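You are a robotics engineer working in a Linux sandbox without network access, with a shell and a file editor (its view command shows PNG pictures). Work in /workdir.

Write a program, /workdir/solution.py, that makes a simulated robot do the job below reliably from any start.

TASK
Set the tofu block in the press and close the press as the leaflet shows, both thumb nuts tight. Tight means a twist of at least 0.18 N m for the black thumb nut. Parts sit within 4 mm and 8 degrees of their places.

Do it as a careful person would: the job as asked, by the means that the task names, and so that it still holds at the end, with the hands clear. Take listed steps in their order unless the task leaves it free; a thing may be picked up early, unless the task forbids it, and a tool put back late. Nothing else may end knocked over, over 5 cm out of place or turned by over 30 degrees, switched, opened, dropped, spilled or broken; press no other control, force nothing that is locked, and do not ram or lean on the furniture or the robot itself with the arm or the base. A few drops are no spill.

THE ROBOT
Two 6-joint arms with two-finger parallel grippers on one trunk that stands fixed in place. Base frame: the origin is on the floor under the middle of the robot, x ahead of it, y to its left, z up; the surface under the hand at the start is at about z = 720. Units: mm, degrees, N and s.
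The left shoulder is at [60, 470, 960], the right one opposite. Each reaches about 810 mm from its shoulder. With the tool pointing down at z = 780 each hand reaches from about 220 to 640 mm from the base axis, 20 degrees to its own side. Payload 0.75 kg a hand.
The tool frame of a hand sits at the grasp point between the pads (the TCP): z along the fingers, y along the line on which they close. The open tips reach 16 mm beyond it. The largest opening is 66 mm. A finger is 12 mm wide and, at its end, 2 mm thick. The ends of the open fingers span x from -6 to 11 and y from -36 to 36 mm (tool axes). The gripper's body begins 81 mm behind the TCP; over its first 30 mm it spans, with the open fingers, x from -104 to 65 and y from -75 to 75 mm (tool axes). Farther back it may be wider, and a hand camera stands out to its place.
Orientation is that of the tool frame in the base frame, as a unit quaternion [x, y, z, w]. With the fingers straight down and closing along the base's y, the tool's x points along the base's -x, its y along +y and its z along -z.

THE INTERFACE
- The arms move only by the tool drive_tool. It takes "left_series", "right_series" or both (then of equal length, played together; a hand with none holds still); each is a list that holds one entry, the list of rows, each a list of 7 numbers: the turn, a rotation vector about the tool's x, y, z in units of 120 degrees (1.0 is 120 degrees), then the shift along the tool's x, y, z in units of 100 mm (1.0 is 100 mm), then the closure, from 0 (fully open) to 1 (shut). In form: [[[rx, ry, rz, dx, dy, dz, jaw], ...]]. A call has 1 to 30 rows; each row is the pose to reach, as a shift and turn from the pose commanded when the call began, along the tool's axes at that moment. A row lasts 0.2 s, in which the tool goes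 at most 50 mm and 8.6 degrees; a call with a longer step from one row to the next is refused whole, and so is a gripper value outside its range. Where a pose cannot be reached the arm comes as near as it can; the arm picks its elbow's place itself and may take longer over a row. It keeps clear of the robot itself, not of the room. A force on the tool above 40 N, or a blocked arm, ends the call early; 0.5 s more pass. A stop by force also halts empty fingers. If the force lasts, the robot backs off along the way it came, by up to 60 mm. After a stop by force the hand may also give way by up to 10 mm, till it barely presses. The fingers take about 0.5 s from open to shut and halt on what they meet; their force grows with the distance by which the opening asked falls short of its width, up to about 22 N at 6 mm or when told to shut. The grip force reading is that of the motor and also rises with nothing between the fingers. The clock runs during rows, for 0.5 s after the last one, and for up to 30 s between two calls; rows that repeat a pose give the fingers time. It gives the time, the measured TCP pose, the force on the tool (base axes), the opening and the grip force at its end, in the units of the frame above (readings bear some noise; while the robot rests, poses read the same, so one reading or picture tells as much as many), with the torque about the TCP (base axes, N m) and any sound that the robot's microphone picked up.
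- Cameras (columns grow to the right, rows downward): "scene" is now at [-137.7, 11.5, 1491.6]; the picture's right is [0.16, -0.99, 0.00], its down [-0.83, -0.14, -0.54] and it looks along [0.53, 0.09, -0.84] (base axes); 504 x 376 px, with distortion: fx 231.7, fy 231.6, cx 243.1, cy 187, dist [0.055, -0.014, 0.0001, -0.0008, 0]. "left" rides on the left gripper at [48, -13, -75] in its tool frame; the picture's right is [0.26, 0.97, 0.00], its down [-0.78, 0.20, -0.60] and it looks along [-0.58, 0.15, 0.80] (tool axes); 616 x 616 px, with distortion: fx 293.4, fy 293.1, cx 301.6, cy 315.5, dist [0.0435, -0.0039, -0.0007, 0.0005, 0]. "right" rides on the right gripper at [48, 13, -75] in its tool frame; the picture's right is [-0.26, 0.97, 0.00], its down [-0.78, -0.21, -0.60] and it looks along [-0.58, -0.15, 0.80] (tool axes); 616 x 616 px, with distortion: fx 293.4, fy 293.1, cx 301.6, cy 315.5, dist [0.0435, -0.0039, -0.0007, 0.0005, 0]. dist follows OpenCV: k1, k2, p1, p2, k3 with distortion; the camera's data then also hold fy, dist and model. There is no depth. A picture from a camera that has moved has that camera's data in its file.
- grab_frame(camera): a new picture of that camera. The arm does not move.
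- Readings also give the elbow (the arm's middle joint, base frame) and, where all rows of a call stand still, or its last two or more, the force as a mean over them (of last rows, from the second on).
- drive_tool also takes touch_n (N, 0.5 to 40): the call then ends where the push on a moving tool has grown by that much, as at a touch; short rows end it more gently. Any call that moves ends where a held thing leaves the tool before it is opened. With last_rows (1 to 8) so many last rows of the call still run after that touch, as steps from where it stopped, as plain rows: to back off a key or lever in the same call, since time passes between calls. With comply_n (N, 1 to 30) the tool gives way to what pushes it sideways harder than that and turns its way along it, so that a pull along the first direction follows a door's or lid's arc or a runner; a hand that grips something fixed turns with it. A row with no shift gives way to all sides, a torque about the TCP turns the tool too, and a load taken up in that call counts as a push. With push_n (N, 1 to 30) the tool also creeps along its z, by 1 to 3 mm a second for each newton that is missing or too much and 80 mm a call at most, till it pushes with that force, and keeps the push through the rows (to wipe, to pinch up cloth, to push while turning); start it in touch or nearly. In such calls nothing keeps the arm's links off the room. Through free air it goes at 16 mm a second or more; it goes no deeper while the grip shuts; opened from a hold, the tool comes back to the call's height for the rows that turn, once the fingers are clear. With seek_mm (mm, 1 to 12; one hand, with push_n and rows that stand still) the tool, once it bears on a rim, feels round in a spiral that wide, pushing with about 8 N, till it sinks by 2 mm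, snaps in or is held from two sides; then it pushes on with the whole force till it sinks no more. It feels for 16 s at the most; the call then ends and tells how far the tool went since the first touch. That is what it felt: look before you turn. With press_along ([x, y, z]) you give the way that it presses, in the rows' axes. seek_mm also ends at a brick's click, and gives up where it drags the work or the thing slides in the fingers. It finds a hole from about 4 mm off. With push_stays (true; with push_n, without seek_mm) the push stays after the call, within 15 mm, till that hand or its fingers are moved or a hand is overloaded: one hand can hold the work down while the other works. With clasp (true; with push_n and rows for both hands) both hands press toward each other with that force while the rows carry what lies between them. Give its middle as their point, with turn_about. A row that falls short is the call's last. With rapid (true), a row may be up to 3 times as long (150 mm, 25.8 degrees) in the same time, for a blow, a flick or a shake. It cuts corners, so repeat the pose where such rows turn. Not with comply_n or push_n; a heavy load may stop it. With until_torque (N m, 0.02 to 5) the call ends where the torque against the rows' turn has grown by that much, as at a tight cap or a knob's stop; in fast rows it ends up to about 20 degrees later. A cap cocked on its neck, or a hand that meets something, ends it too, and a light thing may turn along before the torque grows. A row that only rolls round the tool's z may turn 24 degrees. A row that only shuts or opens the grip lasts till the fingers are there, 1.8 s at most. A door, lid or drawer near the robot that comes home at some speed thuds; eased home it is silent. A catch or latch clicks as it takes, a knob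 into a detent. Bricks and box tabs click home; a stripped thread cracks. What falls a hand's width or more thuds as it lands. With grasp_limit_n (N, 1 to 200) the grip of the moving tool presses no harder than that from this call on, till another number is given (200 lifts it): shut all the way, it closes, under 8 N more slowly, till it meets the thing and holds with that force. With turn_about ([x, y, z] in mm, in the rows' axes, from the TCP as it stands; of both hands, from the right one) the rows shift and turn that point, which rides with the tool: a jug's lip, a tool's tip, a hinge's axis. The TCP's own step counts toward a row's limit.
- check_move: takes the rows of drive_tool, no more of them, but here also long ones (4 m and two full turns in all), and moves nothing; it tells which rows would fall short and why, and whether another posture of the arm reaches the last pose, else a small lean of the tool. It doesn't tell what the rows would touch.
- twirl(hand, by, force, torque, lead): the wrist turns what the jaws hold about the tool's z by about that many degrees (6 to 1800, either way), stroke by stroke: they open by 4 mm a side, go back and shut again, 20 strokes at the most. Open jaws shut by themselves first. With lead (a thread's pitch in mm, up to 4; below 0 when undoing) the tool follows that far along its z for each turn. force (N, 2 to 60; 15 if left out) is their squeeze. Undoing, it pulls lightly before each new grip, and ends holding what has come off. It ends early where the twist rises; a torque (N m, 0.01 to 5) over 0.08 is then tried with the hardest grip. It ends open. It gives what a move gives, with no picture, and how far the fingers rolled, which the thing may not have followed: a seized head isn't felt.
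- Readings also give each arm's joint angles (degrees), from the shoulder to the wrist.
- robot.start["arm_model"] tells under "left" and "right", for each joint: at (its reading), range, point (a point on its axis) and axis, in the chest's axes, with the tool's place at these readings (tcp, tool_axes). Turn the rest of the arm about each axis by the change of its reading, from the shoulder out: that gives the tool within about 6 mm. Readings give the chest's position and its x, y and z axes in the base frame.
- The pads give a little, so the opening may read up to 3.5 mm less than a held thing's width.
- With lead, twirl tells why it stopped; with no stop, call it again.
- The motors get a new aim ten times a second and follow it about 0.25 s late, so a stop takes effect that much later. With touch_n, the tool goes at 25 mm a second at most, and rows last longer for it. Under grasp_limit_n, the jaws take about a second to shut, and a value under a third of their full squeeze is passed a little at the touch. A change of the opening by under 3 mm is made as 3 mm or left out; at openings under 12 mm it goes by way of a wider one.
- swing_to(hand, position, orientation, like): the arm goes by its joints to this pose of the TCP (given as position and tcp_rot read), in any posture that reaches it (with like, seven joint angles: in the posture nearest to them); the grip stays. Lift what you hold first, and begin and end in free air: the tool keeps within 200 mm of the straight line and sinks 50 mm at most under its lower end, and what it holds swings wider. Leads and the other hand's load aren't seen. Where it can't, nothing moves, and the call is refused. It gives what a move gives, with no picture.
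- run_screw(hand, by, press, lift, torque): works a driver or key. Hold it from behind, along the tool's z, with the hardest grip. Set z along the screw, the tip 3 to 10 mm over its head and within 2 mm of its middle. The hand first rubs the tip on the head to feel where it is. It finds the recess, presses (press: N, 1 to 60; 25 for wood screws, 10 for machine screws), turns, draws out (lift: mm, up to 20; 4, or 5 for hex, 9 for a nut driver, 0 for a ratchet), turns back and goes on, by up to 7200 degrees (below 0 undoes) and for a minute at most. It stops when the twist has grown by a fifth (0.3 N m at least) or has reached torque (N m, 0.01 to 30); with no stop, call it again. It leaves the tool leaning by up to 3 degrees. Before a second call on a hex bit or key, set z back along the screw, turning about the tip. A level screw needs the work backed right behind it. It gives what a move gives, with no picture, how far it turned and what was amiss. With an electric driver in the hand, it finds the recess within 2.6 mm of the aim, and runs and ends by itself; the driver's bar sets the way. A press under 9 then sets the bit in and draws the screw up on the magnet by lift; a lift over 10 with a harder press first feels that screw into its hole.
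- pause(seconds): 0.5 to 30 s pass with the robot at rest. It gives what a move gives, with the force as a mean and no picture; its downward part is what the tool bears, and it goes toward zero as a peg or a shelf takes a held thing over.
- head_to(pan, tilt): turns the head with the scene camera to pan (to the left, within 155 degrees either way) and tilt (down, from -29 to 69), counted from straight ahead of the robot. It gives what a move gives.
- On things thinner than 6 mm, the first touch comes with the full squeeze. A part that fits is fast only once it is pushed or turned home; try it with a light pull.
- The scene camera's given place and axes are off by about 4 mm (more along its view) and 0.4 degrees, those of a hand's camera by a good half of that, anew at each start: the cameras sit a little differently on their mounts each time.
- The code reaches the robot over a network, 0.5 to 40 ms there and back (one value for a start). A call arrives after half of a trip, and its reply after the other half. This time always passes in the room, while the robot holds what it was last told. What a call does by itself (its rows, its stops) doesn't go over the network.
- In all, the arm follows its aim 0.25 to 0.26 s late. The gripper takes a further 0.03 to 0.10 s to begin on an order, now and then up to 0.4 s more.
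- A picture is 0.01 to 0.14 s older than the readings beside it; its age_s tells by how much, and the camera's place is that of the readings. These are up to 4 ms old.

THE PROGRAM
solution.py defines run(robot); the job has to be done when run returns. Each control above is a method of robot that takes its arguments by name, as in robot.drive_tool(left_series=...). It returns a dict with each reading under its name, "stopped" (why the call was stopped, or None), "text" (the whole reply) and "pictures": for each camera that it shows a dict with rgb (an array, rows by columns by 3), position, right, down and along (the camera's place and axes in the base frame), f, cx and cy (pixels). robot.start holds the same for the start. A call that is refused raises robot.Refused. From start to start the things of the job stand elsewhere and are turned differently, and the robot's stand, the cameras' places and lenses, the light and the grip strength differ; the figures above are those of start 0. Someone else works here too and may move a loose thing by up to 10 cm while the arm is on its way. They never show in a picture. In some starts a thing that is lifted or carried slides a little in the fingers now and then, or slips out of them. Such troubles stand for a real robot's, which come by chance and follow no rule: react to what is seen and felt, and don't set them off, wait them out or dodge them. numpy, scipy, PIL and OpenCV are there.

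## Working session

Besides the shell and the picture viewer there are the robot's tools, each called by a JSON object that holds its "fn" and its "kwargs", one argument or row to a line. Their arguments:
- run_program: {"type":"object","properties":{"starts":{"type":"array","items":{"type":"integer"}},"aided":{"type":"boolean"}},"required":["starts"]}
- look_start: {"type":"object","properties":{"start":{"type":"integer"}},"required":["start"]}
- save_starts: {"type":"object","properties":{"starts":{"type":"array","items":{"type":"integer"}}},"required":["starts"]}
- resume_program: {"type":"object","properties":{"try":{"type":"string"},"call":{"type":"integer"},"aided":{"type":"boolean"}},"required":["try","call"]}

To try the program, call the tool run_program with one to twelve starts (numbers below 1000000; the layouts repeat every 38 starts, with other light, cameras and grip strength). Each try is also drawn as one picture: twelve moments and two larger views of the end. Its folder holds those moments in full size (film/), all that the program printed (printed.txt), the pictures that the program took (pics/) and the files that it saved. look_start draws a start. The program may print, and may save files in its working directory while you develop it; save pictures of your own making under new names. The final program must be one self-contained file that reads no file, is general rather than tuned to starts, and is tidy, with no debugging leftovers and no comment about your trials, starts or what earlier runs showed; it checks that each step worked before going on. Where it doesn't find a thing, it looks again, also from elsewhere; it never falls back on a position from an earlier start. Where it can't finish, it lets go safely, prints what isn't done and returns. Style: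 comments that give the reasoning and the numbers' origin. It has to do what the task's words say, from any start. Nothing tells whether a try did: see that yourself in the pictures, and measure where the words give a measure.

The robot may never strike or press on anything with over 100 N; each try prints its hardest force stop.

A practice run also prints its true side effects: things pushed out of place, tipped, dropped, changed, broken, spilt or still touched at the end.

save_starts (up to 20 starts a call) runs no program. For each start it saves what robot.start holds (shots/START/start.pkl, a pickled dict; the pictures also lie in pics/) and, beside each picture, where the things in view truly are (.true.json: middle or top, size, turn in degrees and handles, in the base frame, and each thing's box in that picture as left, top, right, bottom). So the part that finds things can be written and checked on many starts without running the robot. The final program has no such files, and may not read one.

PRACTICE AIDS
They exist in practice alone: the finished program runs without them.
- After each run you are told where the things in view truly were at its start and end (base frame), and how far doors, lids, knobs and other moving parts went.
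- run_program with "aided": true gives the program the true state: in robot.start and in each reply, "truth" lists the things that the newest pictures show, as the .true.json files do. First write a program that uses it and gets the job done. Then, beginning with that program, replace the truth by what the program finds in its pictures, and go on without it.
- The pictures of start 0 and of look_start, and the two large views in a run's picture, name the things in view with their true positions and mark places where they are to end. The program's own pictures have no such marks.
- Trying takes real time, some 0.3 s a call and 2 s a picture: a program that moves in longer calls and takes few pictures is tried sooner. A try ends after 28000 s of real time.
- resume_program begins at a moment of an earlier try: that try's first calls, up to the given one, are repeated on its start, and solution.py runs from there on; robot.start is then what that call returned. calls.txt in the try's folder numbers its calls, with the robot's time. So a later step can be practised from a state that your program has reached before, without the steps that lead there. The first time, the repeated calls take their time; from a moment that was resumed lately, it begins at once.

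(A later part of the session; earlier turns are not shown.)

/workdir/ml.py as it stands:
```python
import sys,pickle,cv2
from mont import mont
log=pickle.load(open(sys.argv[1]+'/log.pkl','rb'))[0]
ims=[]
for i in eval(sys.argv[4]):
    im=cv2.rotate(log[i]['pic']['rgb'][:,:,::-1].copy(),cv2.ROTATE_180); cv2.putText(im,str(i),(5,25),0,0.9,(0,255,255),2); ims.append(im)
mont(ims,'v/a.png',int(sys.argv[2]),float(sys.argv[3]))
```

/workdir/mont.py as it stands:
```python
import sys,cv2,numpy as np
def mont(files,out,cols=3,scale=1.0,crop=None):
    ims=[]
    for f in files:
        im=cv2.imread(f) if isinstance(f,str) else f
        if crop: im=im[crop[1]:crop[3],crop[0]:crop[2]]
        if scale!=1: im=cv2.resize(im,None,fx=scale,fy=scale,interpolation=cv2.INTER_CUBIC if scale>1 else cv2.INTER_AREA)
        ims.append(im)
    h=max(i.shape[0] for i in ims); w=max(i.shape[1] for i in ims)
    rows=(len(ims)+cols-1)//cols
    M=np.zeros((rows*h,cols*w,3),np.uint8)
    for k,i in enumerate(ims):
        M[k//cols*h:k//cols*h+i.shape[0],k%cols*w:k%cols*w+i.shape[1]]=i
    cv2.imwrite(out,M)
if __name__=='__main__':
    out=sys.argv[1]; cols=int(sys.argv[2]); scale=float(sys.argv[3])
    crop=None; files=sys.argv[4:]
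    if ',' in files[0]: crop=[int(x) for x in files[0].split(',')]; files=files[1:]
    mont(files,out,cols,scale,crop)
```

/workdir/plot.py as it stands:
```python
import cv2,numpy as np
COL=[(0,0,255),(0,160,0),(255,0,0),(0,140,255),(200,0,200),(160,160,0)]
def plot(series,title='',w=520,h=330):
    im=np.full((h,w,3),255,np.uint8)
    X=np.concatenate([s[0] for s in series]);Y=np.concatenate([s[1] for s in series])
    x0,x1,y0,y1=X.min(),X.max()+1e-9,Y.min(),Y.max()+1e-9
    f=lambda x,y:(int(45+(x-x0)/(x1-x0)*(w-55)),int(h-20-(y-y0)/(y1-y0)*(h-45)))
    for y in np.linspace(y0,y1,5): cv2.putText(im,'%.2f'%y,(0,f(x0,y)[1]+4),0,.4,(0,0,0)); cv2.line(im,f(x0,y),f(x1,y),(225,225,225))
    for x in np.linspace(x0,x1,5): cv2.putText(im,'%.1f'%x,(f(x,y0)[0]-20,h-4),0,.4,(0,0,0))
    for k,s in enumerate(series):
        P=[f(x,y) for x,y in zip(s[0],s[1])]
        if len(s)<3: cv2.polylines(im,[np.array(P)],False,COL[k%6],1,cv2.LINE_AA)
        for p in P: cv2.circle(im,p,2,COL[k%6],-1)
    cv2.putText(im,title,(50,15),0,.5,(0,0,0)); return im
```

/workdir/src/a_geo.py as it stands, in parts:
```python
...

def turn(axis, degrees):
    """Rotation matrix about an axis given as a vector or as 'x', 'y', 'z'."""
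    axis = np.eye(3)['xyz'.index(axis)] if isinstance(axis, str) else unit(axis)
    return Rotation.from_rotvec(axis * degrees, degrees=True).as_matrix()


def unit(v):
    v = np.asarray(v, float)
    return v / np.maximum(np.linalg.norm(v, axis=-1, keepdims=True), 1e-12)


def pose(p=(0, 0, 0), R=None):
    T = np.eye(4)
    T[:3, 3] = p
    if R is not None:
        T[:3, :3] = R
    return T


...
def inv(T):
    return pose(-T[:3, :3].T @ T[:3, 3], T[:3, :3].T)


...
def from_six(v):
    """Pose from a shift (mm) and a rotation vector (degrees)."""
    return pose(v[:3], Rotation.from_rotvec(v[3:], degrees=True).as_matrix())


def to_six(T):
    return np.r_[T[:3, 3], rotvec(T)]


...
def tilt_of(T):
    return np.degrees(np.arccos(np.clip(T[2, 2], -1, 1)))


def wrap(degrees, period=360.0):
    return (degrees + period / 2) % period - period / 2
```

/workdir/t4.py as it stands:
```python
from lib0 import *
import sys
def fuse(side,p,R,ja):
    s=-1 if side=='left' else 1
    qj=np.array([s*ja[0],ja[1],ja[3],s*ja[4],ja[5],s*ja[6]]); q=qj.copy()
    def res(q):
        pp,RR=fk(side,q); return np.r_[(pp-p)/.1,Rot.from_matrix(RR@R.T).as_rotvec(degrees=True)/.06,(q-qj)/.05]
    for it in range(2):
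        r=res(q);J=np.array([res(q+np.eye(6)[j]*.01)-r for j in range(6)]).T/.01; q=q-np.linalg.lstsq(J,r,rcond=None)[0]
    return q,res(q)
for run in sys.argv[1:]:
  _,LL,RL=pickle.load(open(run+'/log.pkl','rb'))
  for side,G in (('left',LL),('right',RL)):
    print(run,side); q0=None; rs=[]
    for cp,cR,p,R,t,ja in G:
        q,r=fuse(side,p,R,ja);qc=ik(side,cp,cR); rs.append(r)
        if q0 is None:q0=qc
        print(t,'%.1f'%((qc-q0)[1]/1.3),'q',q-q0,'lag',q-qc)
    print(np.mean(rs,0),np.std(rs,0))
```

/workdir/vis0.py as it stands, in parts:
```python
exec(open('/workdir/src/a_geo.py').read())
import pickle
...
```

View /workdir/v/a.png

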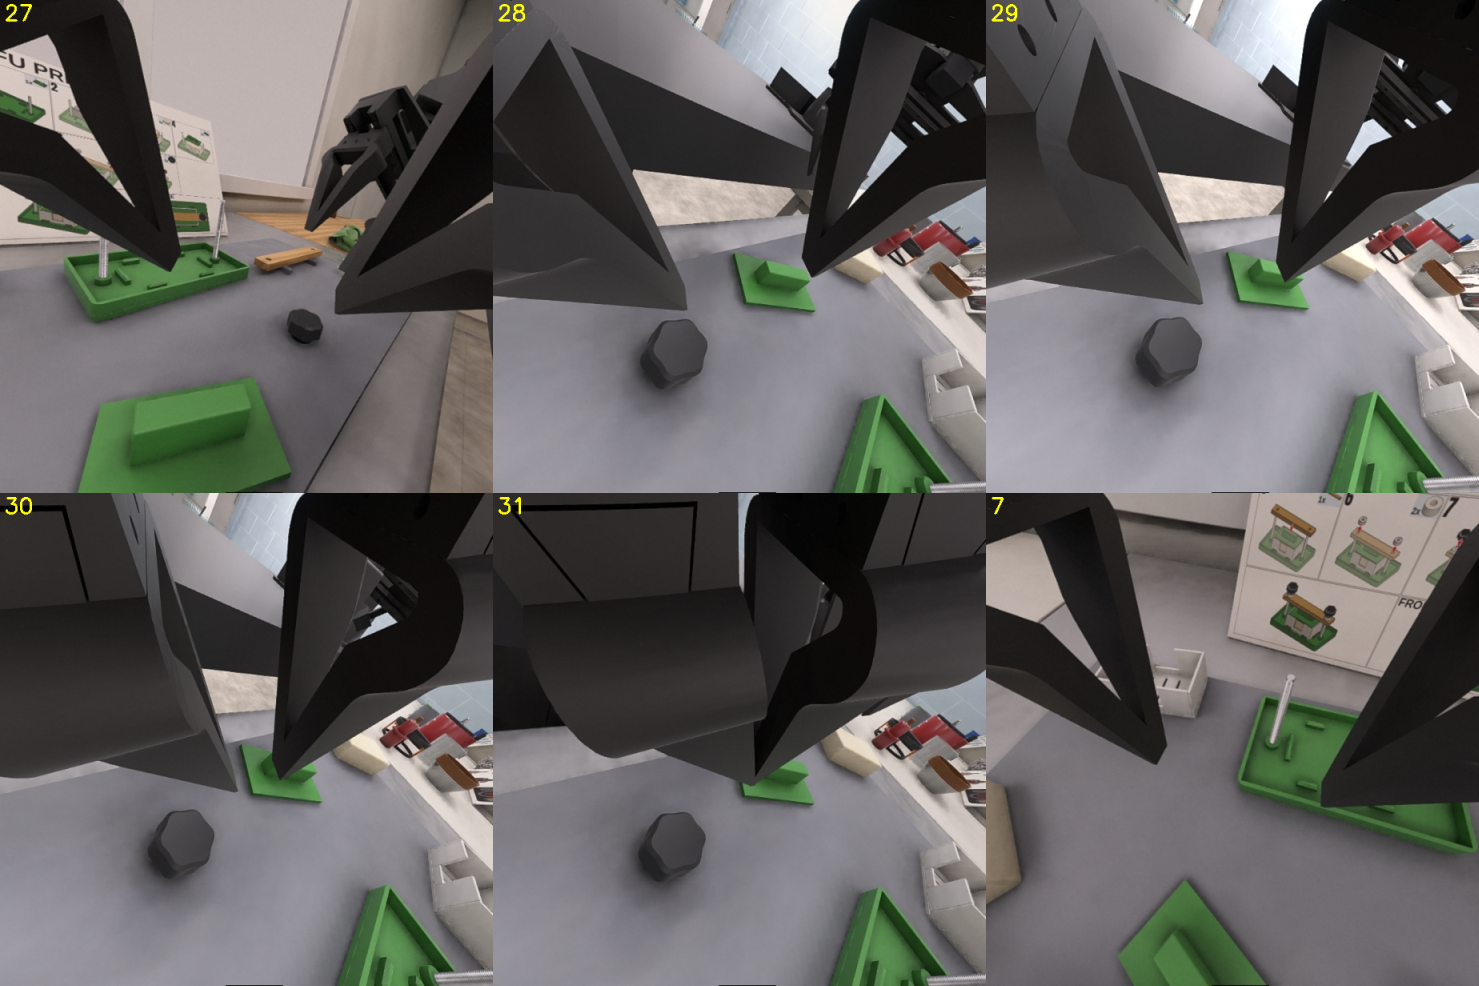

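```bash
cd /workdir && python3 - <<'E'
import pickle,numpy as np
s=pickle.load(open('shots/0/start.pkl','rb'))
print(s.keys())
for j in s['arm_model']['left']['joints'] if 'joints' in s['arm_model']['left'] else [s['arm_model']['left']]: print(j)
print({k:v for k,v in s['pictures']['left'].items() if k!='rgb'})
for n in range(38):
    s=pickle.load(open(f'shots/{n}/start.pkl','rb'))
    print(n,s['left_position'],s['right_position'],s['chest position'],end=' | ')
E
sed -n 55,200p solution.py; cat t6.py; python3 t4.py runs/008_start1 | head -60
```

```text
dict_keys(['stopped', 'text', 'time_s', 'left_position', 'left_tcp_rot', 'left_force', 'left_moment', 'left_opening', 'left_grip_force', 'left_joint angles', 'left_elbow', 'right_position', 'right_tcp_rot', 'right_force', 'right_moment', 'right_opening', 'right_grip_force', 'right_joint angles', 'right_elbow', 'chest position', 'chest axes', 'head pan, tilt', 'pictures', 'arm_model'])
{'at': [51.01, 12.51, 0.0, 83.24, 0.01, 84.96, 50.95], 'range': [[-175.0, 175.0], [-104.0, 70.0], [0.0, 0.0], [2.0, 178.0], [-175.0, 175.0], [-105.0, 126.0], [-175.0, 175.0]], 'point': [[60.0, 470.0, -48.0], [60.0, 470.0, 0.0], [60.0, 470.0, 0.0], [137.5, 374.3, 280.0], [262.7, 219.6, 260.0], [325.3, 142.3, 249.9], [324.4, 143.3, 145.2]], 'axis': [[0.0, 0.0, -1.0], [0.7773, 0.6292, 0.0], [0.0, 0.0, 0.0], [0.7773, 0.6292, 0.0], [-0.626, 0.7734, 0.1002], [0.7773, 0.6292, -0.0003], [0.0079, -0.0094, 0.9999]], 'slides': [False, False, False, False, False, False, False], 'tcp': [323.7, 144.2, 50.2], 'tool_axes': [[-1.0, 0.0002, 0.0072], [0.0002, 1.0, 0.0094], [-0.0072, 0.0094, -0.9999]]}
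{'position': array([ 276.4,  130.8, 1085.6]), 'right': array([-0.2553,  0.9668,  0.0098]), 'down': array([0.7795, 0.1999, 0.5936]), 'along': array([ 0.572 ,  0.1592, -0.8047]), 'f': 293.4, 'cx': 301.6, 'cy': 315.5, 'fy': 293.1, 'dist': array([ 0.0435, -0.0039, -0.0007,  0.0005,  0.    ]), 'model': 'radial', 'age_s': 0.054}
0 [324.0, 144.3, 1010.4] [335.3, -114.5, 1032.1] [-0.0, 0.0, 959.8] | 1 [334.7, 115.1, 989.3] [352.9, -224.1, 1005.6] [-0.1, -0.1, 960.1] | 2 [310.1, 171.5, 1051.0] [274.2, -95.4, 1061.2] [0.1, 0.1, 959.8] | 3 [317.7, 156.7, 1032.1] [424.8, -756.1, 936.9] [-0.2, 0.0, 960.0] | 4 [349.3, 229.9, 1009.1] [347.5, -66.4, 986.8] [0.1, 0.0, 959.9] | 5 [366.9, 201.8, 1002.8] [326.0, -138.1, 993.2] [0.0, 0.0, 960.0] | 6 [359.5, 214.5, 1021.1] [288.0, -34.6, 1055.2] [0.1, -0.1, 960.1] | 7 [454.3, 321.9, 1014.0] [284.4, -59.0, 1064.3] [0.1, -0.2, 960.0] | 8 [314.5, 163.9, 1060.7] [320.6, -149.3, 1020.6] [-0.0, -0.1, 959.9] | 9 [320.9, 150.4, 1011.6] [319.8, -152.6, 1030.5] [-0.0, -0.0, 960.1] | 10 [371.3, 192.2, 1010.1] [277.6, -83.5, 1057.7] [0.1, 0.1, 960.0] | 11 [347.9, 232.0, 987.9] [335.5, -114.2, 1047.7] [0.2, -0.1, 960.0] | 12 [384.2, 164.5, 985.2] [279.3, -76.3, 1054.3] [0.0, 0.1, 960.1] | 13 [382.9, 329.3, 995.5] [284.7, -56.3, 1041.3] [0.0, -0.0, 959.9] | 14 [367.3, 200.4, 995.3] [280.7, -72.7, 1057.9] [0.1, -0.2, 959.9] | 15 [402.7, 324.6, 1073.8] [287.5, -34.4, 1057.3] [-0.0, -0.0, 959.9] | 16 [313.1, 166.8, 1064.0] [283.7, -61.6, 1046.7] [0.1, 0.0, 960.1] | 17 [385.9, 161.1, 983.3] [316.2, -160.3, 1071.5] [-0.1, -0.0, 960.0] | 18 [359.1, 213.9, 1065.8] [287.0, -39.4, 1063.3] [0.1, 0.1, 960.1] | 19 [332.4, 120.6, 994.8] [337.9, -104.9, 1004.2] [0.1, 0.2, 959.9] | 20 [397.7, 254.4, 982.0] [281.0, -71.6, 1029.9] [-0.1, 0.1, 960.0] | 21 [325.4, 139.3, 1007.1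] [378.8, -176.6, 967.9] [-0.0, 0.1, 960.1] | 22 [313.9, 163.2, 1039.6] [329.9, -128.3, 1018.4] [0.1, 0.0, 959.9] | 23 [355.4, 221.3, 1057.4] [280.7, -73.0, 1062.4] [-0.1, 0.2, 960.0] | 24 [385.7, 160.7, 978.9] [318.2, -155.9, 1055.1] [0.2, -0.1, 960.0] | 25 [417.9, 376.3, 1011.7] [283.6, -62.7, 1048.8] [0.1, 0.1, 960.0] | 26 [352.1, 226.0, 976.4] [351.5, -39.9, 991.1] [-0.1, -0.0, 960.0] | 27 [323.3, 144.7, 997.6] [333.6, -119.2, 1020.7] [-0.0, 0.0, 959.9] | 28 [321.3, 149.7, 1060.6] [280.2, -76.2, 1072.7] [-0.0, 0.0, 960.0] | 29 [379.0, 251.1, 1005.1] [330.5, -128.0, 1033.3] [0.0, 0.1, 960.0] | 30 [386.8, 228.0, 1034.5] [328.5, -133.3, 1059.3] [0.1, -0.1, 960.1] | 31 [350.6, 228.1, 1036.1] [344.6, -81.5, 996.9] [0.0, 0.1, 960.0] | 32 [350.7, 228.0, 997.8] [346.6, -72.7, 1013.2] [0.1, 0.1, 960.0] | 33 [347.1, 68.5, 986.7] [305.0, -180.3, 1073.3] [0.2, 0.2, 960.2] | 34 [385.0, 163.4, 986.1] [321.7, -148.5, 1027.1] [-0.0, 0.0, 960.0] | 35 [360.8, 212.5, 1033.8] [322.2, -146.1, 1004.2] [0.2, 0.1, 960.0] | 36 [378.2, 178.6, 998.7] [316.4, -159.7, 1039.3] [-0.1, -0.3, 960.1] | 37 [381.2, 294.1, 1040.6] [351.0, -42.2, 1029.2] [-0.3, -0.0, 960.2] |         r = s.robot.grab_frame(camera=s.side)
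        log.append(dict(side=s.side, pic=r['pictures'][s.side], truth=r.get('truth'), r={k: v for k, v in s.r.items() if k != 'pictures'}, cp=s.cp, cR=s.cR))
def run(robot):
    L, R = Arm(robot, 'left'), Arm(robot, 'right')
    rng = np.random.default_rng(0)
    tags = []
    def raw(a, r):
        a.take(r); a.show()
    P = {'left': np.array([390, 130, 870.]), 'right': np.array([400, -110, 870.])}
    for a in (L, R):
        a.cp, a.cR = P[a.side], DOWN
        raw(a, robot.swing_to(hand=a.side, position=list(P[a.side]), orientation=[0, 1, 0, 0]))
    tags.append('init')
    def both(fn, tag):
        kw = {}
        for a in (L, R):
            rows = []
            for p, Rm in fn(a):
                rows.append([float(x) for x in (*(Rot.from_matrix(a.cR.T @ Rm).as_rotvec(degrees=True) / 120), *(a.cR.T @ (p - a.cp) / 100), 0)])
            kw[a.side + '_series'] = [rows]; a.cp, a.cR = p, Rm
        r = robot.drive_tool(**kw); raw(L, r); raw(R, r); tags.append(tag)
    def line(d, n, hold=0):
        return lambda a: [(a.cp + (P[a.side] + d - a.cp) * min(k / n, 1), DOWN) for k in range(1, n + 1 + hold)]
    for n, hold, tag in ((1, 0, 'fast'), (1, 2, 'hold'), (4, 0, 'slow')):
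        for rep in range(7):
            both(line(np.array([0, 0, 70.]), 2), 'up')
            for z in (30, 20, 10, 0):
                both(line(np.r_[rng.normal(0, 1., 2), z], n, hold), tag)
    def shake(d, amp, pat):
        def fn(a):
            q = ik(a.side, P[a.side] + d, DOWN)
            return [fk(a.side, q + amp * k) for k in pat]
        return fn
    for amp, pat, tag in ((np.array([.5, 0, .9, .6, .9, 0]), [1, 1, -.8, -.8, .6, .6, -.4, -.4, .2, 0], 'shakeA'),
                          (np.array([.5, 2., .9, .6, .9, 0]), [1, 1, -.8, -.8, .6, .6, -.4, -.4, .2, 0], 'shakeB'),
                          (np.array([.8, 0, 1.2, .8, 1., 0]), [-1, -1, 0], 'hook')):
        for rep in range(14):
            both(shake(np.r_[rng.normal(0, 1., 2), 10], amp, pat), tag)
    pickle.dump((tags, L.log, R.log), open('log.pkl', 'wb'))
import sys; run=sys.argv.pop(1)
from t4 import *
from plot import plot
from mont import mont
_,LL,RL=pickle.load(open(run+'/log.pkl','rb'))
def jac(side,q):
    p0,R0=fk(side,q);J=np.zeros((6,6))
    for i in range(6):
        d=q.copy();d[i]+=0.01;p,R=fk(side,d)
        J[:3,i]=(p-p0)/1000/np.radians(0.01);J[3:,i]=Rot.from_matrix(R@R0.T).as_rotvec()/np.radians(0.01)
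    return J
ims=[]
for side,G,j,a,b,sc in (('left',LL,2,1,101,.3),('left',LL,4,101,151,2),('right',RL,1,101,165,.5),('right',RL,0,1,101,.3)):
    q=np.array([fuse(side,g[2],g[3],g[5])[0] for g in G]);qc=np.array([ik(side,g[0],g[1]) for g in G])
    tau=np.array([jac(side,x).T@np.r_[g[6],g[7]] for x,g in zip(q,G)]); n=np.arange(a,b)
    ims.append(plot([(n,(q-qc)[a:b,j]),(n,tau[a:b,j]*sc)],f'{side} {j} lag(red) tau*{sc}',780))
    ims.append(plot([(n,(q-q[a])[a:b,k]) for k in range(6) if k!=j and not(j==0 and k==5) and not (j==4 and k==3)],f'{side} others',780))
mont(ims,'v/a.png',2,1)
print([ (g[5][0],g[5][6]) for g in RL[51:75]])
runs/008_start1 leftTraceback (most recent call last):
  File "/workdir/t4.py", line 15, in <module>
    for cp,cR,p,R,t,ja in G:
        ^^^^^^^^^^^^^^
ValueError: too many values to unpack (expected 6)
```

```bash
cd /workdir && cat > src/b_arm.py <<'E'


# ---------------------------------------------------------------- the arms

# Link lengths as robot.start["arm_model"] gives them.
SHOULDER = {'left': np.array([60.0, 470, 960]), 'right': np.array([60.0, -470, 960])}
UPPER_ARM, FOREARM, HAND = np.array([59.55, 0, 300]), 300.0, 199.8
DOWN = np.diag([-1.0, 1, -1])


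def forward(side, q):
    """Tool pose for the joints waist, shoulder, elbow, forearm roll, wrist pitch, wrist roll."""
    upper = turn('z', q[0]) @ turn('y', q[1])
    fore = upper @ turn('y', q[2])
    R = fore @ turn('z', q[3]) @ turn('y', q[4]) @ turn('z', q[5])
    return pose(SHOULDER[side] + upper @ UPPER_ARM + fore[:, 2] * FOREARM + R[:, 2] * HAND, R)


def stretch(side, T):
    """Distance from the shoulder to the wrist; the straight arm has 605.8."""
    return np.linalg.norm(T[:3, 3] - T[:3, 2] * HAND - SHOULDER[side])


def backward(side, T, roll=0.0):
    """Joints for a tool pose, elbow up, with the wrist roll nearest to the given one."""
    w = T[:3, 3] - T[:3, 2] * HAND - SHOULDER[side]
    a, b = np.linalg.norm(UPPER_ARM), FOREARM
    crook = np.degrees(np.arctan2(UPPER_ARM[0], UPPER_ARM[2]))
    bend = np.arccos(np.clip((w @ w - a * a - b * b) / (2 * a * b), -1, 0.995))
    waist = np.degrees(np.arctan2(w[1], w[0]))
    shoulder = np.degrees(np.arctan2(np.hypot(w[0], w[1]), w[2])
                          - np.arctan2(b * np.sin(bend), a + b * np.cos(bend))) - crook
    elbow = np.degrees(bend) + crook
    M = (turn('z', waist) @ turn('y', shoulder + elbow)).T @ T[:3, :3]
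    return np.array([waist, shoulder, elbow, np.degrees(np.arctan2(M[1, 2], M[0, 2])), tilt_of(M),
                     roll + wrap(np.degrees(np.arctan2(M[2, 1], -M[2, 0])) - roll)])


def downward(p, yaw, lean=(0, 0)):
    """Tool pose with the fingers down. At yaw 0 they close along y and the camera looks along x;
    lean is the way (x, y, in degrees) in which the fingers then tip."""
    return pose(p, from_six([0, 0, 0, lean[1], -lean[0], 0])[:3, :3] @ turn('z', yaw) @ DOWN)


class Arm:
    """One arm, as its motors know it.

    Each joint is a soft spring with dry friction: it trails its command by one amount while it
    rises and by another while it falls. The commands lead by these amounts, joint by joint, so
    that the tool goes straight also where joints reverse.
    """

    def __init__(self, robot, side):
        self.robot, self.side = robot, side
        self.take(robot.start)
        self.aim = self.q.copy()
        self.jaw = 0.0
        # Reading minus command of a falling (row 0) and a rising (row 1) joint; refined on the way.
        self.trail = np.array([[0.2, 2.4, 0.9, 0.15, 0.35, 0.22], [-0.2, 0.2, -0.1, -0.15, -0.35, -0.22]])
        self.way = np.zeros(6)

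    def take(self, reply):
        """Keep a reply. Joint angles and pose are both rounded, so the two are merged."""
        self.reply = reply
        self.opening = reply[self.side + '_opening']
        T = pose(reply[self.side + '_position'], Rotation.from_quat(reply[self.side + '_tcp_rot']).as_matrix())
        mirror = -1 if self.side == 'left' else 1
        read = np.array(reply[self.side + '_joint angles'])[[0, 1, 3, 4, 5, 6]] * [mirror, 1, 1, mirror, 1, mirror]

        def misfit(q):
            return np.r_[to_six(inv(T) @ forward(self.side, q)) / ([0.1] * 3 + [0.06] * 3), (q - read) / 0.05]

        self.q = read - np.linalg.lstsq(slopes(misfit, read), misfit(read), rcond=None)[0]

    def swing(self, q):
        """Go there by the joints. This also makes the command known again."""
        T = forward(self.side, q)
        mirror = -1 if self.side == 'left' else 1
        self.take(self.robot.swing_to(
            hand=self.side, position=T[:3, 3].tolist(), orientation=Rotation.from_matrix(T[:3, :3]).as_quat().tolist(),
            like=[float(a) for a in (mirror * q[0], q[1], 0, q[2], mirror * q[3], q[4], mirror * q[5])]))
        self.aim = np.array(q, float)

    def send(self, aims, **options):
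        """Play joint commands as rows, with further rows between those that lie too far apart."""
        path, last = [], self.aim
        for q in aims:
            step = to_six(inv(forward(self.side, last)) @ forward(self.side, q))
            n = int(max(np.linalg.norm(step[:3]) / 46, np.linalg.norm(step[3:]) / 8)) + 1
            path += [last + (q - last) * (k + 1) / n for k in range(n)]
            last = q
        for first in range(0, len(path), 20):
            part, origin = path[first:first + 20], inv(forward(self.side, self.aim))
            steps = [to_six(origin @ forward(self.side, q)) for q in part]
            rows = [[*(s[3:] / 120).tolist(), *(s[:3] / 100).tolist(), self.jaw] for s in steps]
            self.take(self.robot.drive_tool(**{self.side + '_series': [rows]}, **options))
            self.aim = part[-1]
            if self.reply['stopped']:
                return False
        return True

    def follow(self, path, rest=1, learn=True, **options):
        """Bring the joint readings along a path."""
        at, aim, aims, run = self.q.copy(), self.aim.copy(), [], np.zeros(6)
        for q in path:
            moves = np.abs(q - at) > 0.03
            way = np.where(moves, np.sign(q - at), self.way)
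            run = np.where(way == self.way, run, 0) + moves * np.abs(q - at)
            aim = np.where(moves, q - np.where(way > 0, self.trail[1], self.trail[0]), aim)
            at, self.way = np.where(moves, q, at), way
            aims.append(aim)
        done = self.send(aims + [aim] * rest, **options)
        if done and learn:
            for j in np.flatnonzero(run > 0.3):
                k = int(self.way[j] > 0)
                self.trail[k, j] += 0.6 * np.clip(self.q[j] - self.aim[j] - self.trail[k, j], -0.7, 0.7)
        return done

    def line(self, q, step=35.0):
        """Path to q on which the TCP goes straight."""
        a, b = forward(self.side, self.q), forward(self.side, q)
        span = np.linalg.norm(b[:3, 3] - a[:3, 3])
        n = int(max(span / step, np.abs(q - self.q).max() / 7)) + 1
        path = []
        for f in np.arange(1, n + 1) / n:
            between = self.q + f * (q - self.q)
            T = pose(a[:3, 3] + f * (b[:3, 3] - a[:3, 3]), forward(self.side, between)[:3, :3])
            path.append(backward(self.side, T, between[5]))
        return path[:-1] + [q]
E
cat >> src/a_geo.py <<'E'


def slopes(f, x, h=0.01):
    """Jacobian of f at x."""
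    y = f(x)
    return np.array([f(x + h * e) - y for e in np.eye(len(x))]).T / h
E
python3 - <<'E'
import re
s=open('/workdir/src/a_geo.py').read()
old=s[s.index('def turn('):s.index('def unit(')]
new='''def turn(axis, degrees):
    """Rotation matrix about 'x', 'y' or 'z'."""
    c, s = np.cos(np.radians(degrees)), np.sin(np.radians(degrees))
    return np.array({'x': ((1, 0, 0), (0, c, -s), (0, s, c)), 'y': ((c, 0, s), (0, 1, 0), (-s, 0, c)),
                     'z': ((c, -s, 0), (s, c, 0), (0, 0, 1))}[axis])


'''
open('/workdir/src/a_geo.py','w').write(s.replace(old,new))
E
cat > exp1.py <<'E'
import pickle
def run(robot):
    log=[]; rng=np.random.default_rng(1)
    arms=[Arm(robot,s) for s in ('left','right')]
    def snap(a,tag):
        r=robot.grab_frame(camera=a.side)
        log.append(dict(side=a.side,tag=tag,pic=r['pictures'][a.side],truth=r.get('truth'),q=a.q.copy(),aim=a.aim.copy(),way=a.way.copy(),opening=a.opening,want=a.want))
    def go(a,p,yaw,lean=(0,0),step=35):
        m=1 if a.side=='left' else -1
        T=downward((p[0],m*p[1],p[2]),m*yaw,(lean[0],m*lean[1])); q=backward(a.side,T)
        assert stretch(a.side,T)<598,(p,stretch(a.side,T))
        a.want=q; ok=a.follow(a.line(q,step)); 
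        if not ok or np.abs(a.q-q).max()>2: print(a.side,p,np.round(a.q-q,2),a.reply['stopped'])
    for a in arms:
        m=1 if a.side=='left' else -1
        a.swing(backward(a.side,downward((300,m*380,1000),0)))
    for a in arms:
        for p,yaw,lean in (((330,300,980),0,(-15,0)),((330,110,980),0,(-15,0)),((450,250,950),-20,(-10,0)),((400,230,930),-80,(0,0)),((430,90,900),-60,(0,0)),((330,60,890),10,(0,0))):
            go(a,p,yaw,lean); snap(a,'survey')
        for p,yaw,lean in (((420,60,940),-90,(0,0)),((420,60,905),-90,(0,0)),((420,60,880),-90,(0,0)),((423,60,875),-90,(0,0)),((423,57,872),-90,(0,0)),((420,60,880),-90,(0,0)),((420,60,880),0,(0,0)),((430,70,885),60,(0,0)),((480,40,885),-30,(12,-12))):
            go(a,p,yaw,lean); snap(a,'near')
        go(a,(300,300,900),-40,(-10,8))
        for j in (0,.15,.3,.45,.6,.75,.9):
            a.jaw=j; a.send([a.aim]*3); snap(a,'jaw')
        a.jaw=0; go(a,(300,380,1000),0)
        print(np.round(a.trail,2))
    pickle.dump((log,),open('log.pkl','wb'))
E
cat src/a_geo.py src/b_arm.py exp1.py > solution.py
```

```text
(no output)
```

{"fn": "run_program", "kwargs": {
  "starts": [0,3,11,13,30,36],
  "aided": true
}}

```text
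start 0: the program ran to its end; ended at 96 s after 94 calls; force stops 0; side effects: none; picture: runs/010_start0/film.png
truly, at the start (base frame, mm): press basket middle [526.0, 248.0, 752.0], turned 97.0 degrees; tofu block middle [319.0, 313.0, 747.0], turned 51.0 degrees; pressing plate middle [298.0, 106.0, 743.0], turned -117.0 degrees; cross bar middle [437.0, -205.0, 745.0], turned -90.0 degrees; white collar middle [387.0, -370.0, 725.0], turned -101.0 degrees; white collar middle [361.0, -273.0, 734.0], turned 171.0 degrees; black thumb nut middle [309.0, -34.0, 740.0], turned -139.0 degrees; black thumb nut middle [294.0, -255.0, 740.0], turned -162.0 degrees; grey prep board middle [407.0, 20.0, 729.0], turned -90.0 degrees; tofu press base middle [487.0, 20.0, 782.0], turned -90.0 degrees
truly, at the end (base frame, mm): press basket middle [526.0, 248.0, 752.0], turned 97.0 degrees; tofu block middle [319.0, 313.0, 747.0], turned 51.0 degrees; pressing plate middle [298.0, 106.0, 743.0], turned -117.0 degrees; cross bar middle [437.0, -205.0, 745.0], turned -90.0 degrees; white collar middle [387.0, -370.0, 725.0], turned -101.0 degrees; white collar middle [361.0, -273.0, 734.0], turned 171.0 degrees; black thumb nut middle [309.0, -34.0, 740.0], turned -139.0 degrees; black thumb nut middle [294.0, -255.0, 740.0], turned -162.0 degrees; black sign middle [268.0, -565.0, 762.0], turned -90.0 degrees; sign foot middle [267.0, -565.0, 731.0], turned -90.0 degrees; red pusher middle [342.0, 590.0, 763.0], turned -90.0 degrees; toothpick cup middle [267.0, -670.0, 755.0], turned 90.0 degrees; green napkin middle [471.0, -605.0, 738.0], its own corners [[543.0, -727.0, 721.0], [516.0, -637.0, 721.0], [410.0, -557.0, 722.0], [541.0, -621.0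, 721.0]], 21% lying open; black wiper cage middle [362.0, 700.0, 750.0], turned -90.0 degrees
[[ 0.12  1.87  0.71  0.17  0.4   0.14]
 [-0.24  0.28  0.05  0.01 -0.24 -0.23]]
[[ 0.06  1.76  0.78  0.06  0.14  0.17]
 [-0.22  0.39  0.03 -0.11 -0.1  -0.34]]

start 3: the program ran to its end; ended at 93 s after 94 calls; force stops 0; side effects: none; picture: runs/010_start3/film.png
truly, at the start (base frame, mm): press basket middle [602.0, 281.0, 752.0], turned -18.0 degrees; tofu block middle [440.0, 300.0, 747.0], turned 81.0 degrees; pressing plate middle [451.0, 8.0, 743.0], turned -159.0 degrees; cross bar middle [537.0, -205.0, 745.0], turned -90.0 degrees; white collar middle [358.0, 44.0, 734.0], turned 98.0 degrees; white collar middle [575.0, -385.0, 725.0], turned 38.0 degrees; black thumb nut middle [448.0, -146.0, 740.0], turned 29.0 degrees; black thumb nut middle [372.0, -266.0, 740.0], turned 5.0 degrees; toothpick cup middle [367.0, -670.0, 755.0], turned 90.0 degrees; black sign middle [368.0, -565.0, 762.0], turned -90.0 degrees; sign foot middle [367.0, -565.0, 731.0], turned -90.0 degrees; green napkin middle [571.0, -605.0, 738.0], its own corners [[643.0, -727.0, 721.0], [616.0, -637.0, 721.0], [510.0, -557.0, 722.0], [641.0, -621.0, 721.0]], 21% lying open; grey prep board middle [507.0, 20.0, 729.0], turned -90.0 degrees; tofu press base middle [587.0, 20.0, 782.0], turned -90.0 degrees
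truly, at the end (base frame, mm): press basket middle [602.0, 281.0, 752.0], turned -18.0 degrees; tofu block middle [440.0, 300.0, 747.0], turned 81.0 degrees; pressing plate middle [451.0, 8.0, 743.0], turned -159.0 degrees; cross bar middle [537.0, -205.0, 745.0], turned -90.0 degrees; white collar middle [358.0, 44.0, 734.0], turned 98.0 degrees; white collar middle [575.0, -385.0, 725.0], turned 38.0 degrees; black thumb nut middle [448.0, -146.0, 740.0], turned 29.0 degrees; black thumb nut middle [372.0, -266.0, 740.0], turned 5.0 degrees; black sign middle [368.0, -565.0, 762.0], turned -90.0 degrees; sign foot middle [367.0, -565.0, 731.0], turned -90.0 degrees; red pusher middle [442.0, 590.0, 763.0], turned -90.0 degrees; toothpick cup middle [367.0, -670.0, 755.0], turned 90.0 degrees; black wiper cage middle [462.0, 700.0, 750.0], turned -90.0 degrees; green napkin middle [571.0, -605.0, 738.0], its own corners [[643.0, -727.0, 721.0], [616.0, -637.0, 721.0], [510.0, -557.0, 722.0], [641.0, -621.0, 721.0]], 21% lying open
[[ 0.25  1.81  0.89  0.13  0.51  0.24]
 [-0.12  0.8   0.02 -0.09 -0.68 -0.27]]
[[ 0.21  2.04  0.6   0.03  0.13  0.32]
 [-0.2   0.59 -0.19 -0.09 -0.21 -0.38]]

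start 11: the program ran to its end; ended at 94 s after 94 calls; force stops 0; side effects: none; picture: runs/010_start11/film.png
truly, at the start (base frame, mm): press basket middle [487.0, 230.0, 752.0], turned -90.0 degrees; tofu block middle [576.0, 238.0, 747.0], turned -101.0 degrees; pressing plate middle [364.0, 194.0, 743.0], turned 108.0 degrees; cross bar middle [487.0, -205.0, 745.0], turned -90.0 degrees; white collar middle [287.0, -105.0, 731.0], turned -74.0 degrees; white collar middle [406.0, -195.0, 734.0], turned 57.0 degrees; black thumb nut middle [437.0, -27.0, 740.0], turned 71.0 degrees; black thumb nut middle [390.0, 43.0, 740.0], turned 103.0 degrees; grey prep board middle [457.0, 20.0, 729.0], turned -90.0 degrees; tofu press base middle [537.0, 20.0, 782.0], turned -90.0 degrees; red pusher middle [392.0, 590.0, 763.0], turned -90.0 degrees
truly, at the end (base frame, mm): press basket middle [487.0, 230.0, 752.0], turned -90.0 degrees; tofu block middle [576.0, 238.0, 747.0], turned -101.0 degrees; pressing plate middle [364.0, 194.0, 743.0], turned 108.0 degrees; cross bar middle [487.0, -205.0, 745.0], turned -90.0 degrees; white collar middle [287.0, -105.0, 731.0], turned -74.0 degrees; white collar middle [406.0, -195.0, 734.0], turned 57.0 degrees; black thumb nut middle [437.0, -27.0, 740.0], turned 71.0 degrees; black thumb nut middle [390.0, 43.0, 740.0], turned 103.0 degrees; black sign middle [318.0, -565.0, 762.0], turned -90.0 degrees; sign foot middle [317.0, -565.0, 731.0], turned -90.0 degrees; red pusher middle [392.0, 590.0, 763.0], turned -90.0 degrees; toothpick cup middle [317.0, -670.0, 755.0], turned 90.0 degrees; green napkin middle [521.0, -605.0, 738.0], its own corners [[593.0, -727.0, 721.0], [566.0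, -637.0, 721.0], [460.0, -557.0, 722.0], [591.0, -621.0, 721.0]], 21% lying open; black wiper cage middle [412.0, 700.0, 750.0], turned -90.0 degrees
[[ 0.34  2.04  0.97  0.21  0.34  0.09]
 [-0.24  0.4  -0.05 -0.06 -0.35 -0.01]]
[[ 0.25  1.6   1.    0.03  0.19  0.17]
 [-0.05  0.31  0.32 -0.15 -0.35 -0.3 ]]

start 13: the program ran to its end; ended at 95 s after 94 calls; force stops 0; side effects: none; picture: runs/010_start13/film.png
truly, at the start (base frame, mm): press basket middle [476.0, 349.0, 752.0], turned -61.0 degrees; tofu block middle [300.0, 356.0, 747.0], turned -132.0 degrees; pressing plate middle [279.0, 170.0, 743.0], turned 81.0 degrees; cross bar middle [387.0, -105.0, 745.0], turned -90.0 degrees; white collar middle [335.0, -120.0, 734.0], turned 60.0 degrees; white collar middle [273.0, -180.0, 734.0], turned 148.0 degrees; black thumb nut middle [335.0, -59.0, 740.0], turned 128.0 degrees; black thumb nut middle [474.0, -96.0, 740.0], turned 26.0 degrees; tofu press base middle [437.0, 120.0, 782.0], turned -90.0 degrees; grey prep board middle [357.0, 120.0, 729.0], turned -90.0 degrees; tofu press leaflet middle [693.0, 127.0, 853.0], turned -83.0 degrees; red pusher middle [292.0, 690.0, 763.0], turned -90.0 degrees
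truly, at the end (base frame, mm): press basket middle [476.0, 349.0, 752.0], turned -61.0 degrees; tofu block middle [300.0, 356.0, 747.0], turned -132.0 degrees; pressing plate middle [279.0, 170.0, 743.0], turned 81.0 degrees; cross bar middle [387.0, -105.0, 745.0], turned -90.0 degrees; white collar middle [335.0, -120.0, 734.0], turned 60.0 degrees; white collar middle [273.0, -180.0, 734.0], turned 148.0 degrees; black thumb nut middle [335.0, -59.0, 740.0], turned 128.0 degrees; black thumb nut middle [474.0, -96.0, 740.0], turned 26.0 degrees; black sign middle [218.0, -465.0, 762.0], turned -90.0 degrees; sign foot middle [217.0, -465.0, 731.0], turned -90.0 degrees; green napkin middle [421.0, -505.0, 738.0], its own corners [[493.0, -627.0, 721.0], [466.0, -537.0, 721.0], [360.0, -457.0, 722.0], [491.0, -521.0, 721.0]], 21% lying open; toothpick cup middle [217.0, -570.0, 755.0], turned 90.0 degrees; grey prep board middle [357.0, 120.0, 729.0], turned -90.0 degrees; tofu press base middle [437.0, 120.0, 782.0], turned -90.0 degrees; red pusher middle [292.0, 690.0, 763.0], turned -90.0 degrees
[[ 0.13  1.87  0.63  0.25  0.18  0.26]
 [-0.22  0.45 -0.1   0.02 -0.11 -0.46]]
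[[ 0.43  1.72  1.03  0.04  0.09  0.47]
 [-0.32  0.52  0.14 -0.02 -0.18  0.04]]

start 30: the program ran to its end; ended at 92 s after 94 calls; force stops 0; side effects: none; picture: runs/010_start30/film.png
truly, at the start (base frame, mm): press basket middle [542.0, 208.0, 752.0], turned 11.0 degrees; tofu block middle [404.0, 242.0, 747.0], turned 35.0 degrees; pressing plate middle [393.0, 69.0, 743.0], turned -2.0 degrees; cross bar middle [537.0, -205.0, 745.0], turned -90.0 degrees; white collar middle [353.0, -222.0, 734.0], turned -16.0 degrees; black thumb nut middle [367.0, 6.0, 740.0], turned 168.0 degrees; black thumb nut middle [446.0, -117.0, 740.0], turned -141.0 degrees; grey prep board middle [507.0, 20.0, 729.0], turned -90.0 degrees; tofu press base middle [587.0, 20.0, 782.0], turned -90.0 degrees
truly, at the end (base frame, mm): press basket middle [542.0, 208.0, 752.0], turned 11.0 degrees; tofu block middle [404.0, 242.0, 747.0], turned 35.0 degrees; pressing plate middle [393.0, 69.0, 743.0], turned -2.0 degrees; cross bar middle [537.0, -205.0, 745.0], turned -90.0 degrees; white collar middle [353.0, -222.0, 734.0], turned -16.0 degrees; white collar middle [535.0, -417.0, 725.0], turned 159.0 degrees; black thumb nut middle [367.0, 6.0, 740.0], turned 168.0 degrees; black thumb nut middle [446.0, -117.0, 740.0], turned -141.0 degrees; black sign middle [368.0, -565.0, 762.0], turned -90.0 degrees; sign foot middle [367.0, -565.0, 731.0], turned -90.0 degrees; red pusher middle [442.0, 590.0, 763.0], turned -90.0 degrees; toothpick cup middle [367.0, -670.0, 755.0], turned 90.0 degrees; black wiper cage middle [462.0, 700.0, 750.0], turned -90.0 degrees; green napkin middle [571.0, -605.0, 738.0], its own corners [[643.0, -727.0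, 721.0], [616.0, -637.0, 721.0], [510.0, -557.0, 722.0], [641.0, -621.0, 721.0]], 21% lying open
[[ 0.07  2.06  0.41  0.14  0.47  0.19]
 [-0.33  0.55 -0.15 -0.08 -0.1  -0.29]]
[[ 0.24  1.82  0.73  0.08  0.5   0.47]
 [-0.21  0.38 -0.23 -0.11 -0.28 -0.21]]

start 36: the program ran to its end; ended at 92 s after 94 calls; force stops 0; side effects: none; picture: runs/010_start36/film.png
truly, at the start (base frame, mm): press basket middle [605.0, 194.0, 752.0], turned 45.0 degrees; tofu block middle [380.0, 211.0, 747.0], turned 159.0 degrees; pressing plate middle [441.0, 8.0, 743.0], turned 119.0 degrees; cross bar middle [537.0, -255.0, 745.0], turned -90.0 degrees; white collar middle [471.0, 151.0, 734.0], turned -33.0 degrees; white collar middle [483.0, 102.0, 734.0], turned -142.0 degrees; black thumb nut middle [449.0, -300.0, 740.0], turned -60.0 degrees; black thumb nut middle [357.0, -155.0, 740.0], turned -135.0 degrees; grey prep board middle [507.0, -30.0, 729.0], turned -90.0 degrees; tofu press base middle [587.0, -30.0, 782.0], turned -90.0 degrees; red pusher middle [442.0, 540.0, 763.0], turned -90.0 degrees
truly, at the end (base frame, mm): press basket middle [605.0, 194.0, 752.0], turned 45.0 degrees; tofu block middle [380.0, 211.0, 747.0], turned 159.0 degrees; pressing plate middle [441.0, 8.0, 743.0], turned 119.0 degrees; cross bar middle [537.0, -255.0, 745.0], turned -90.0 degrees; white collar middle [471.0, 151.0, 734.0], turned -33.0 degrees; white collar middle [483.0, 102.0, 734.0], turned -142.0 degrees; black thumb nut middle [449.0, -300.0, 740.0], turned -60.0 degrees; black thumb nut middle [357.0, -155.0, 740.0], turned -135.0 degrees; red pusher middle [442.0, 540.0, 763.0], turned -90.0 degrees; black sign middle [368.0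, -615.0, 762.0], turned -90.0 degrees; sign foot middle [367.0, -615.0, 731.0], turned -90.0 degrees; black wiper cage middle [462.0, 650.0, 750.0], turned -90.0 degrees; toothpick cup middle [367.0, -720.0, 755.0], turned 90.0 degrees
[[ 0.28  1.76  0.64  0.05  0.43  0.37]
 [-0.19  0.52 -0.14  0.13 -0.04 -0.35]]
[[ 0.16  1.75  0.72  0.12  0.13  0.2 ]
 [-0.26  0.36  0.03 -0.06 -0.2  -0.14]]
```

```bash
cd /workdir
python3 ml.py runs/010_start3 4 0.6 "[15,17,19,21,37,39,41,43,0,1,22,23]"
```

```text
(no output)
```

View /workdir/v/a.png

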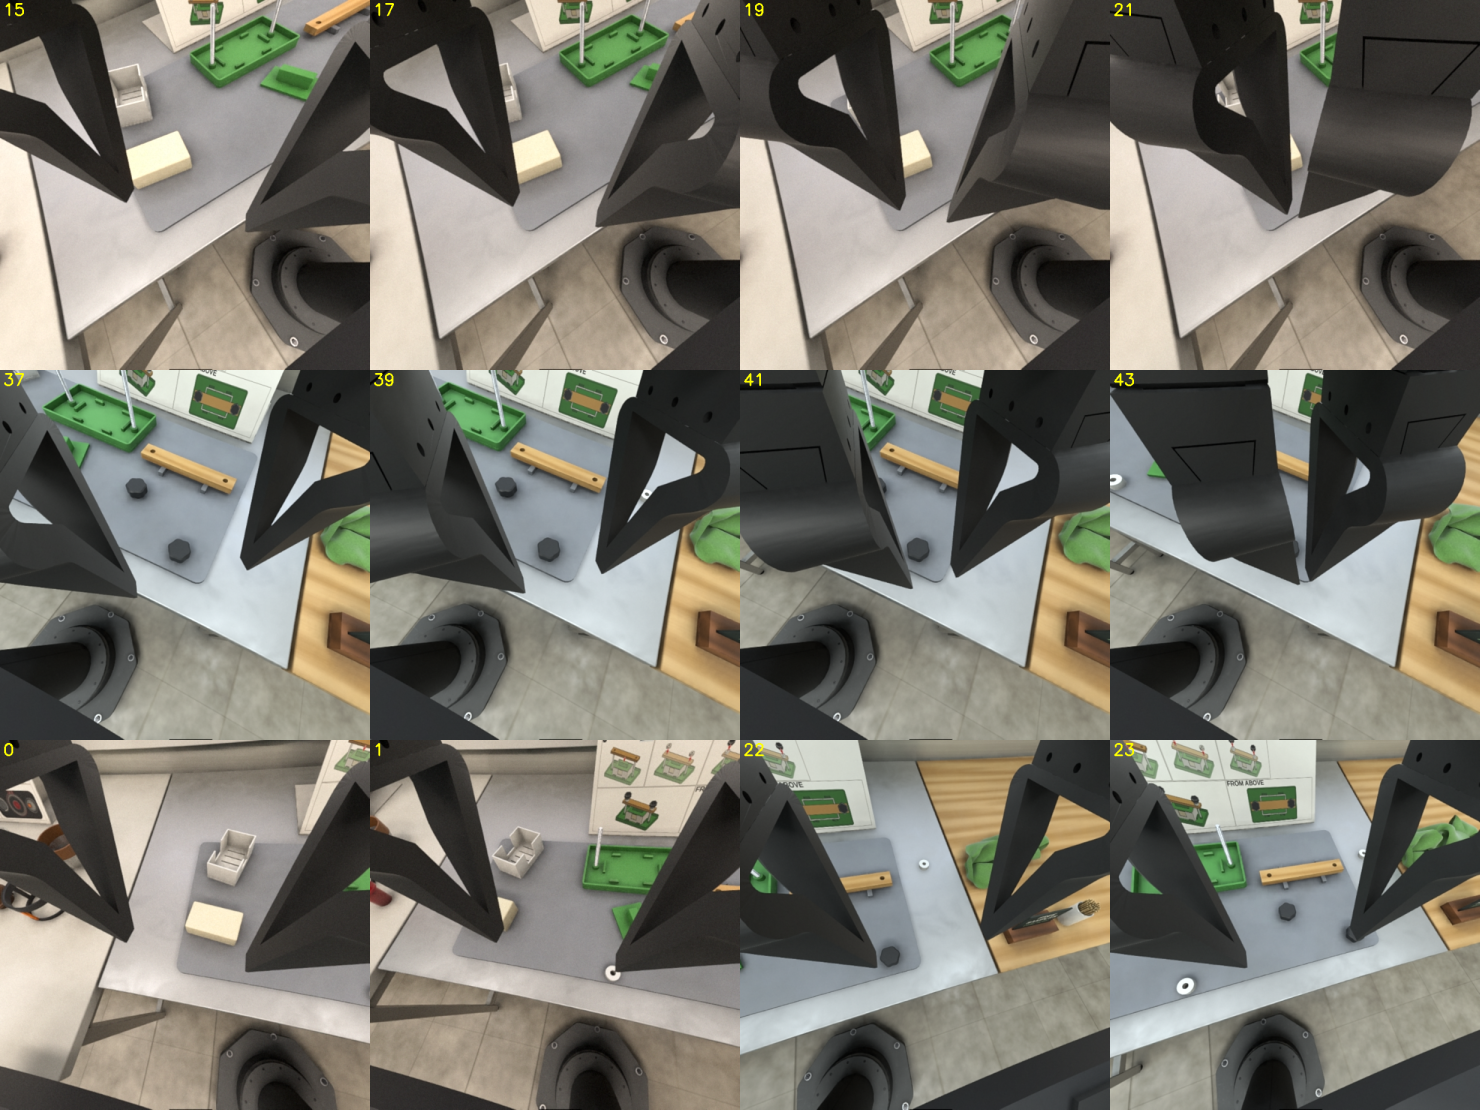

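```bash
cd /workdir && cat > fz.py <<'E'
import sys,pickle,cv2,numpy as np
from mont import mont
log=pickle.load(open('runs/010_start3/log.pkl','rb'))[0]
ims=[]
for i in (37,39,41,43):
    im=log[i]['pic']['rgb'][:,:,::-1].astype(np.float32)
    im=(255*(im/255)**.55).astype(np.uint8)[200:]
    im=cv2.resize(im,None,fx=1.4,fy=1.4,interpolation=cv2.INTER_CUBIC)
    for x in range(0,616,50):
        cv2.line(im,(int(x*1.4),0),(int(x*1.4),900),(0,160,160),1) if x%100==0 else None; cv2.putText(im,str(x),(int(x*1.4),12),0,.4,(0,0,255))
    for y in range(200,616,50):
        cv2.line(im,(0,int((y-200)*1.4)),(900,int((y-200)*1.4)),(0,160,160),1) if y%100==0 else None; cv2.putText(im,str(y),(0,int((y-200)*1.4)),0,.4,(0,0,255))
    ims.append(im); print(log[i]['opening'])
mont(ims,'v/a.png',2,1)
E
python3 fz.py
```

```text
66.1
46.0
25.8
6.1
```

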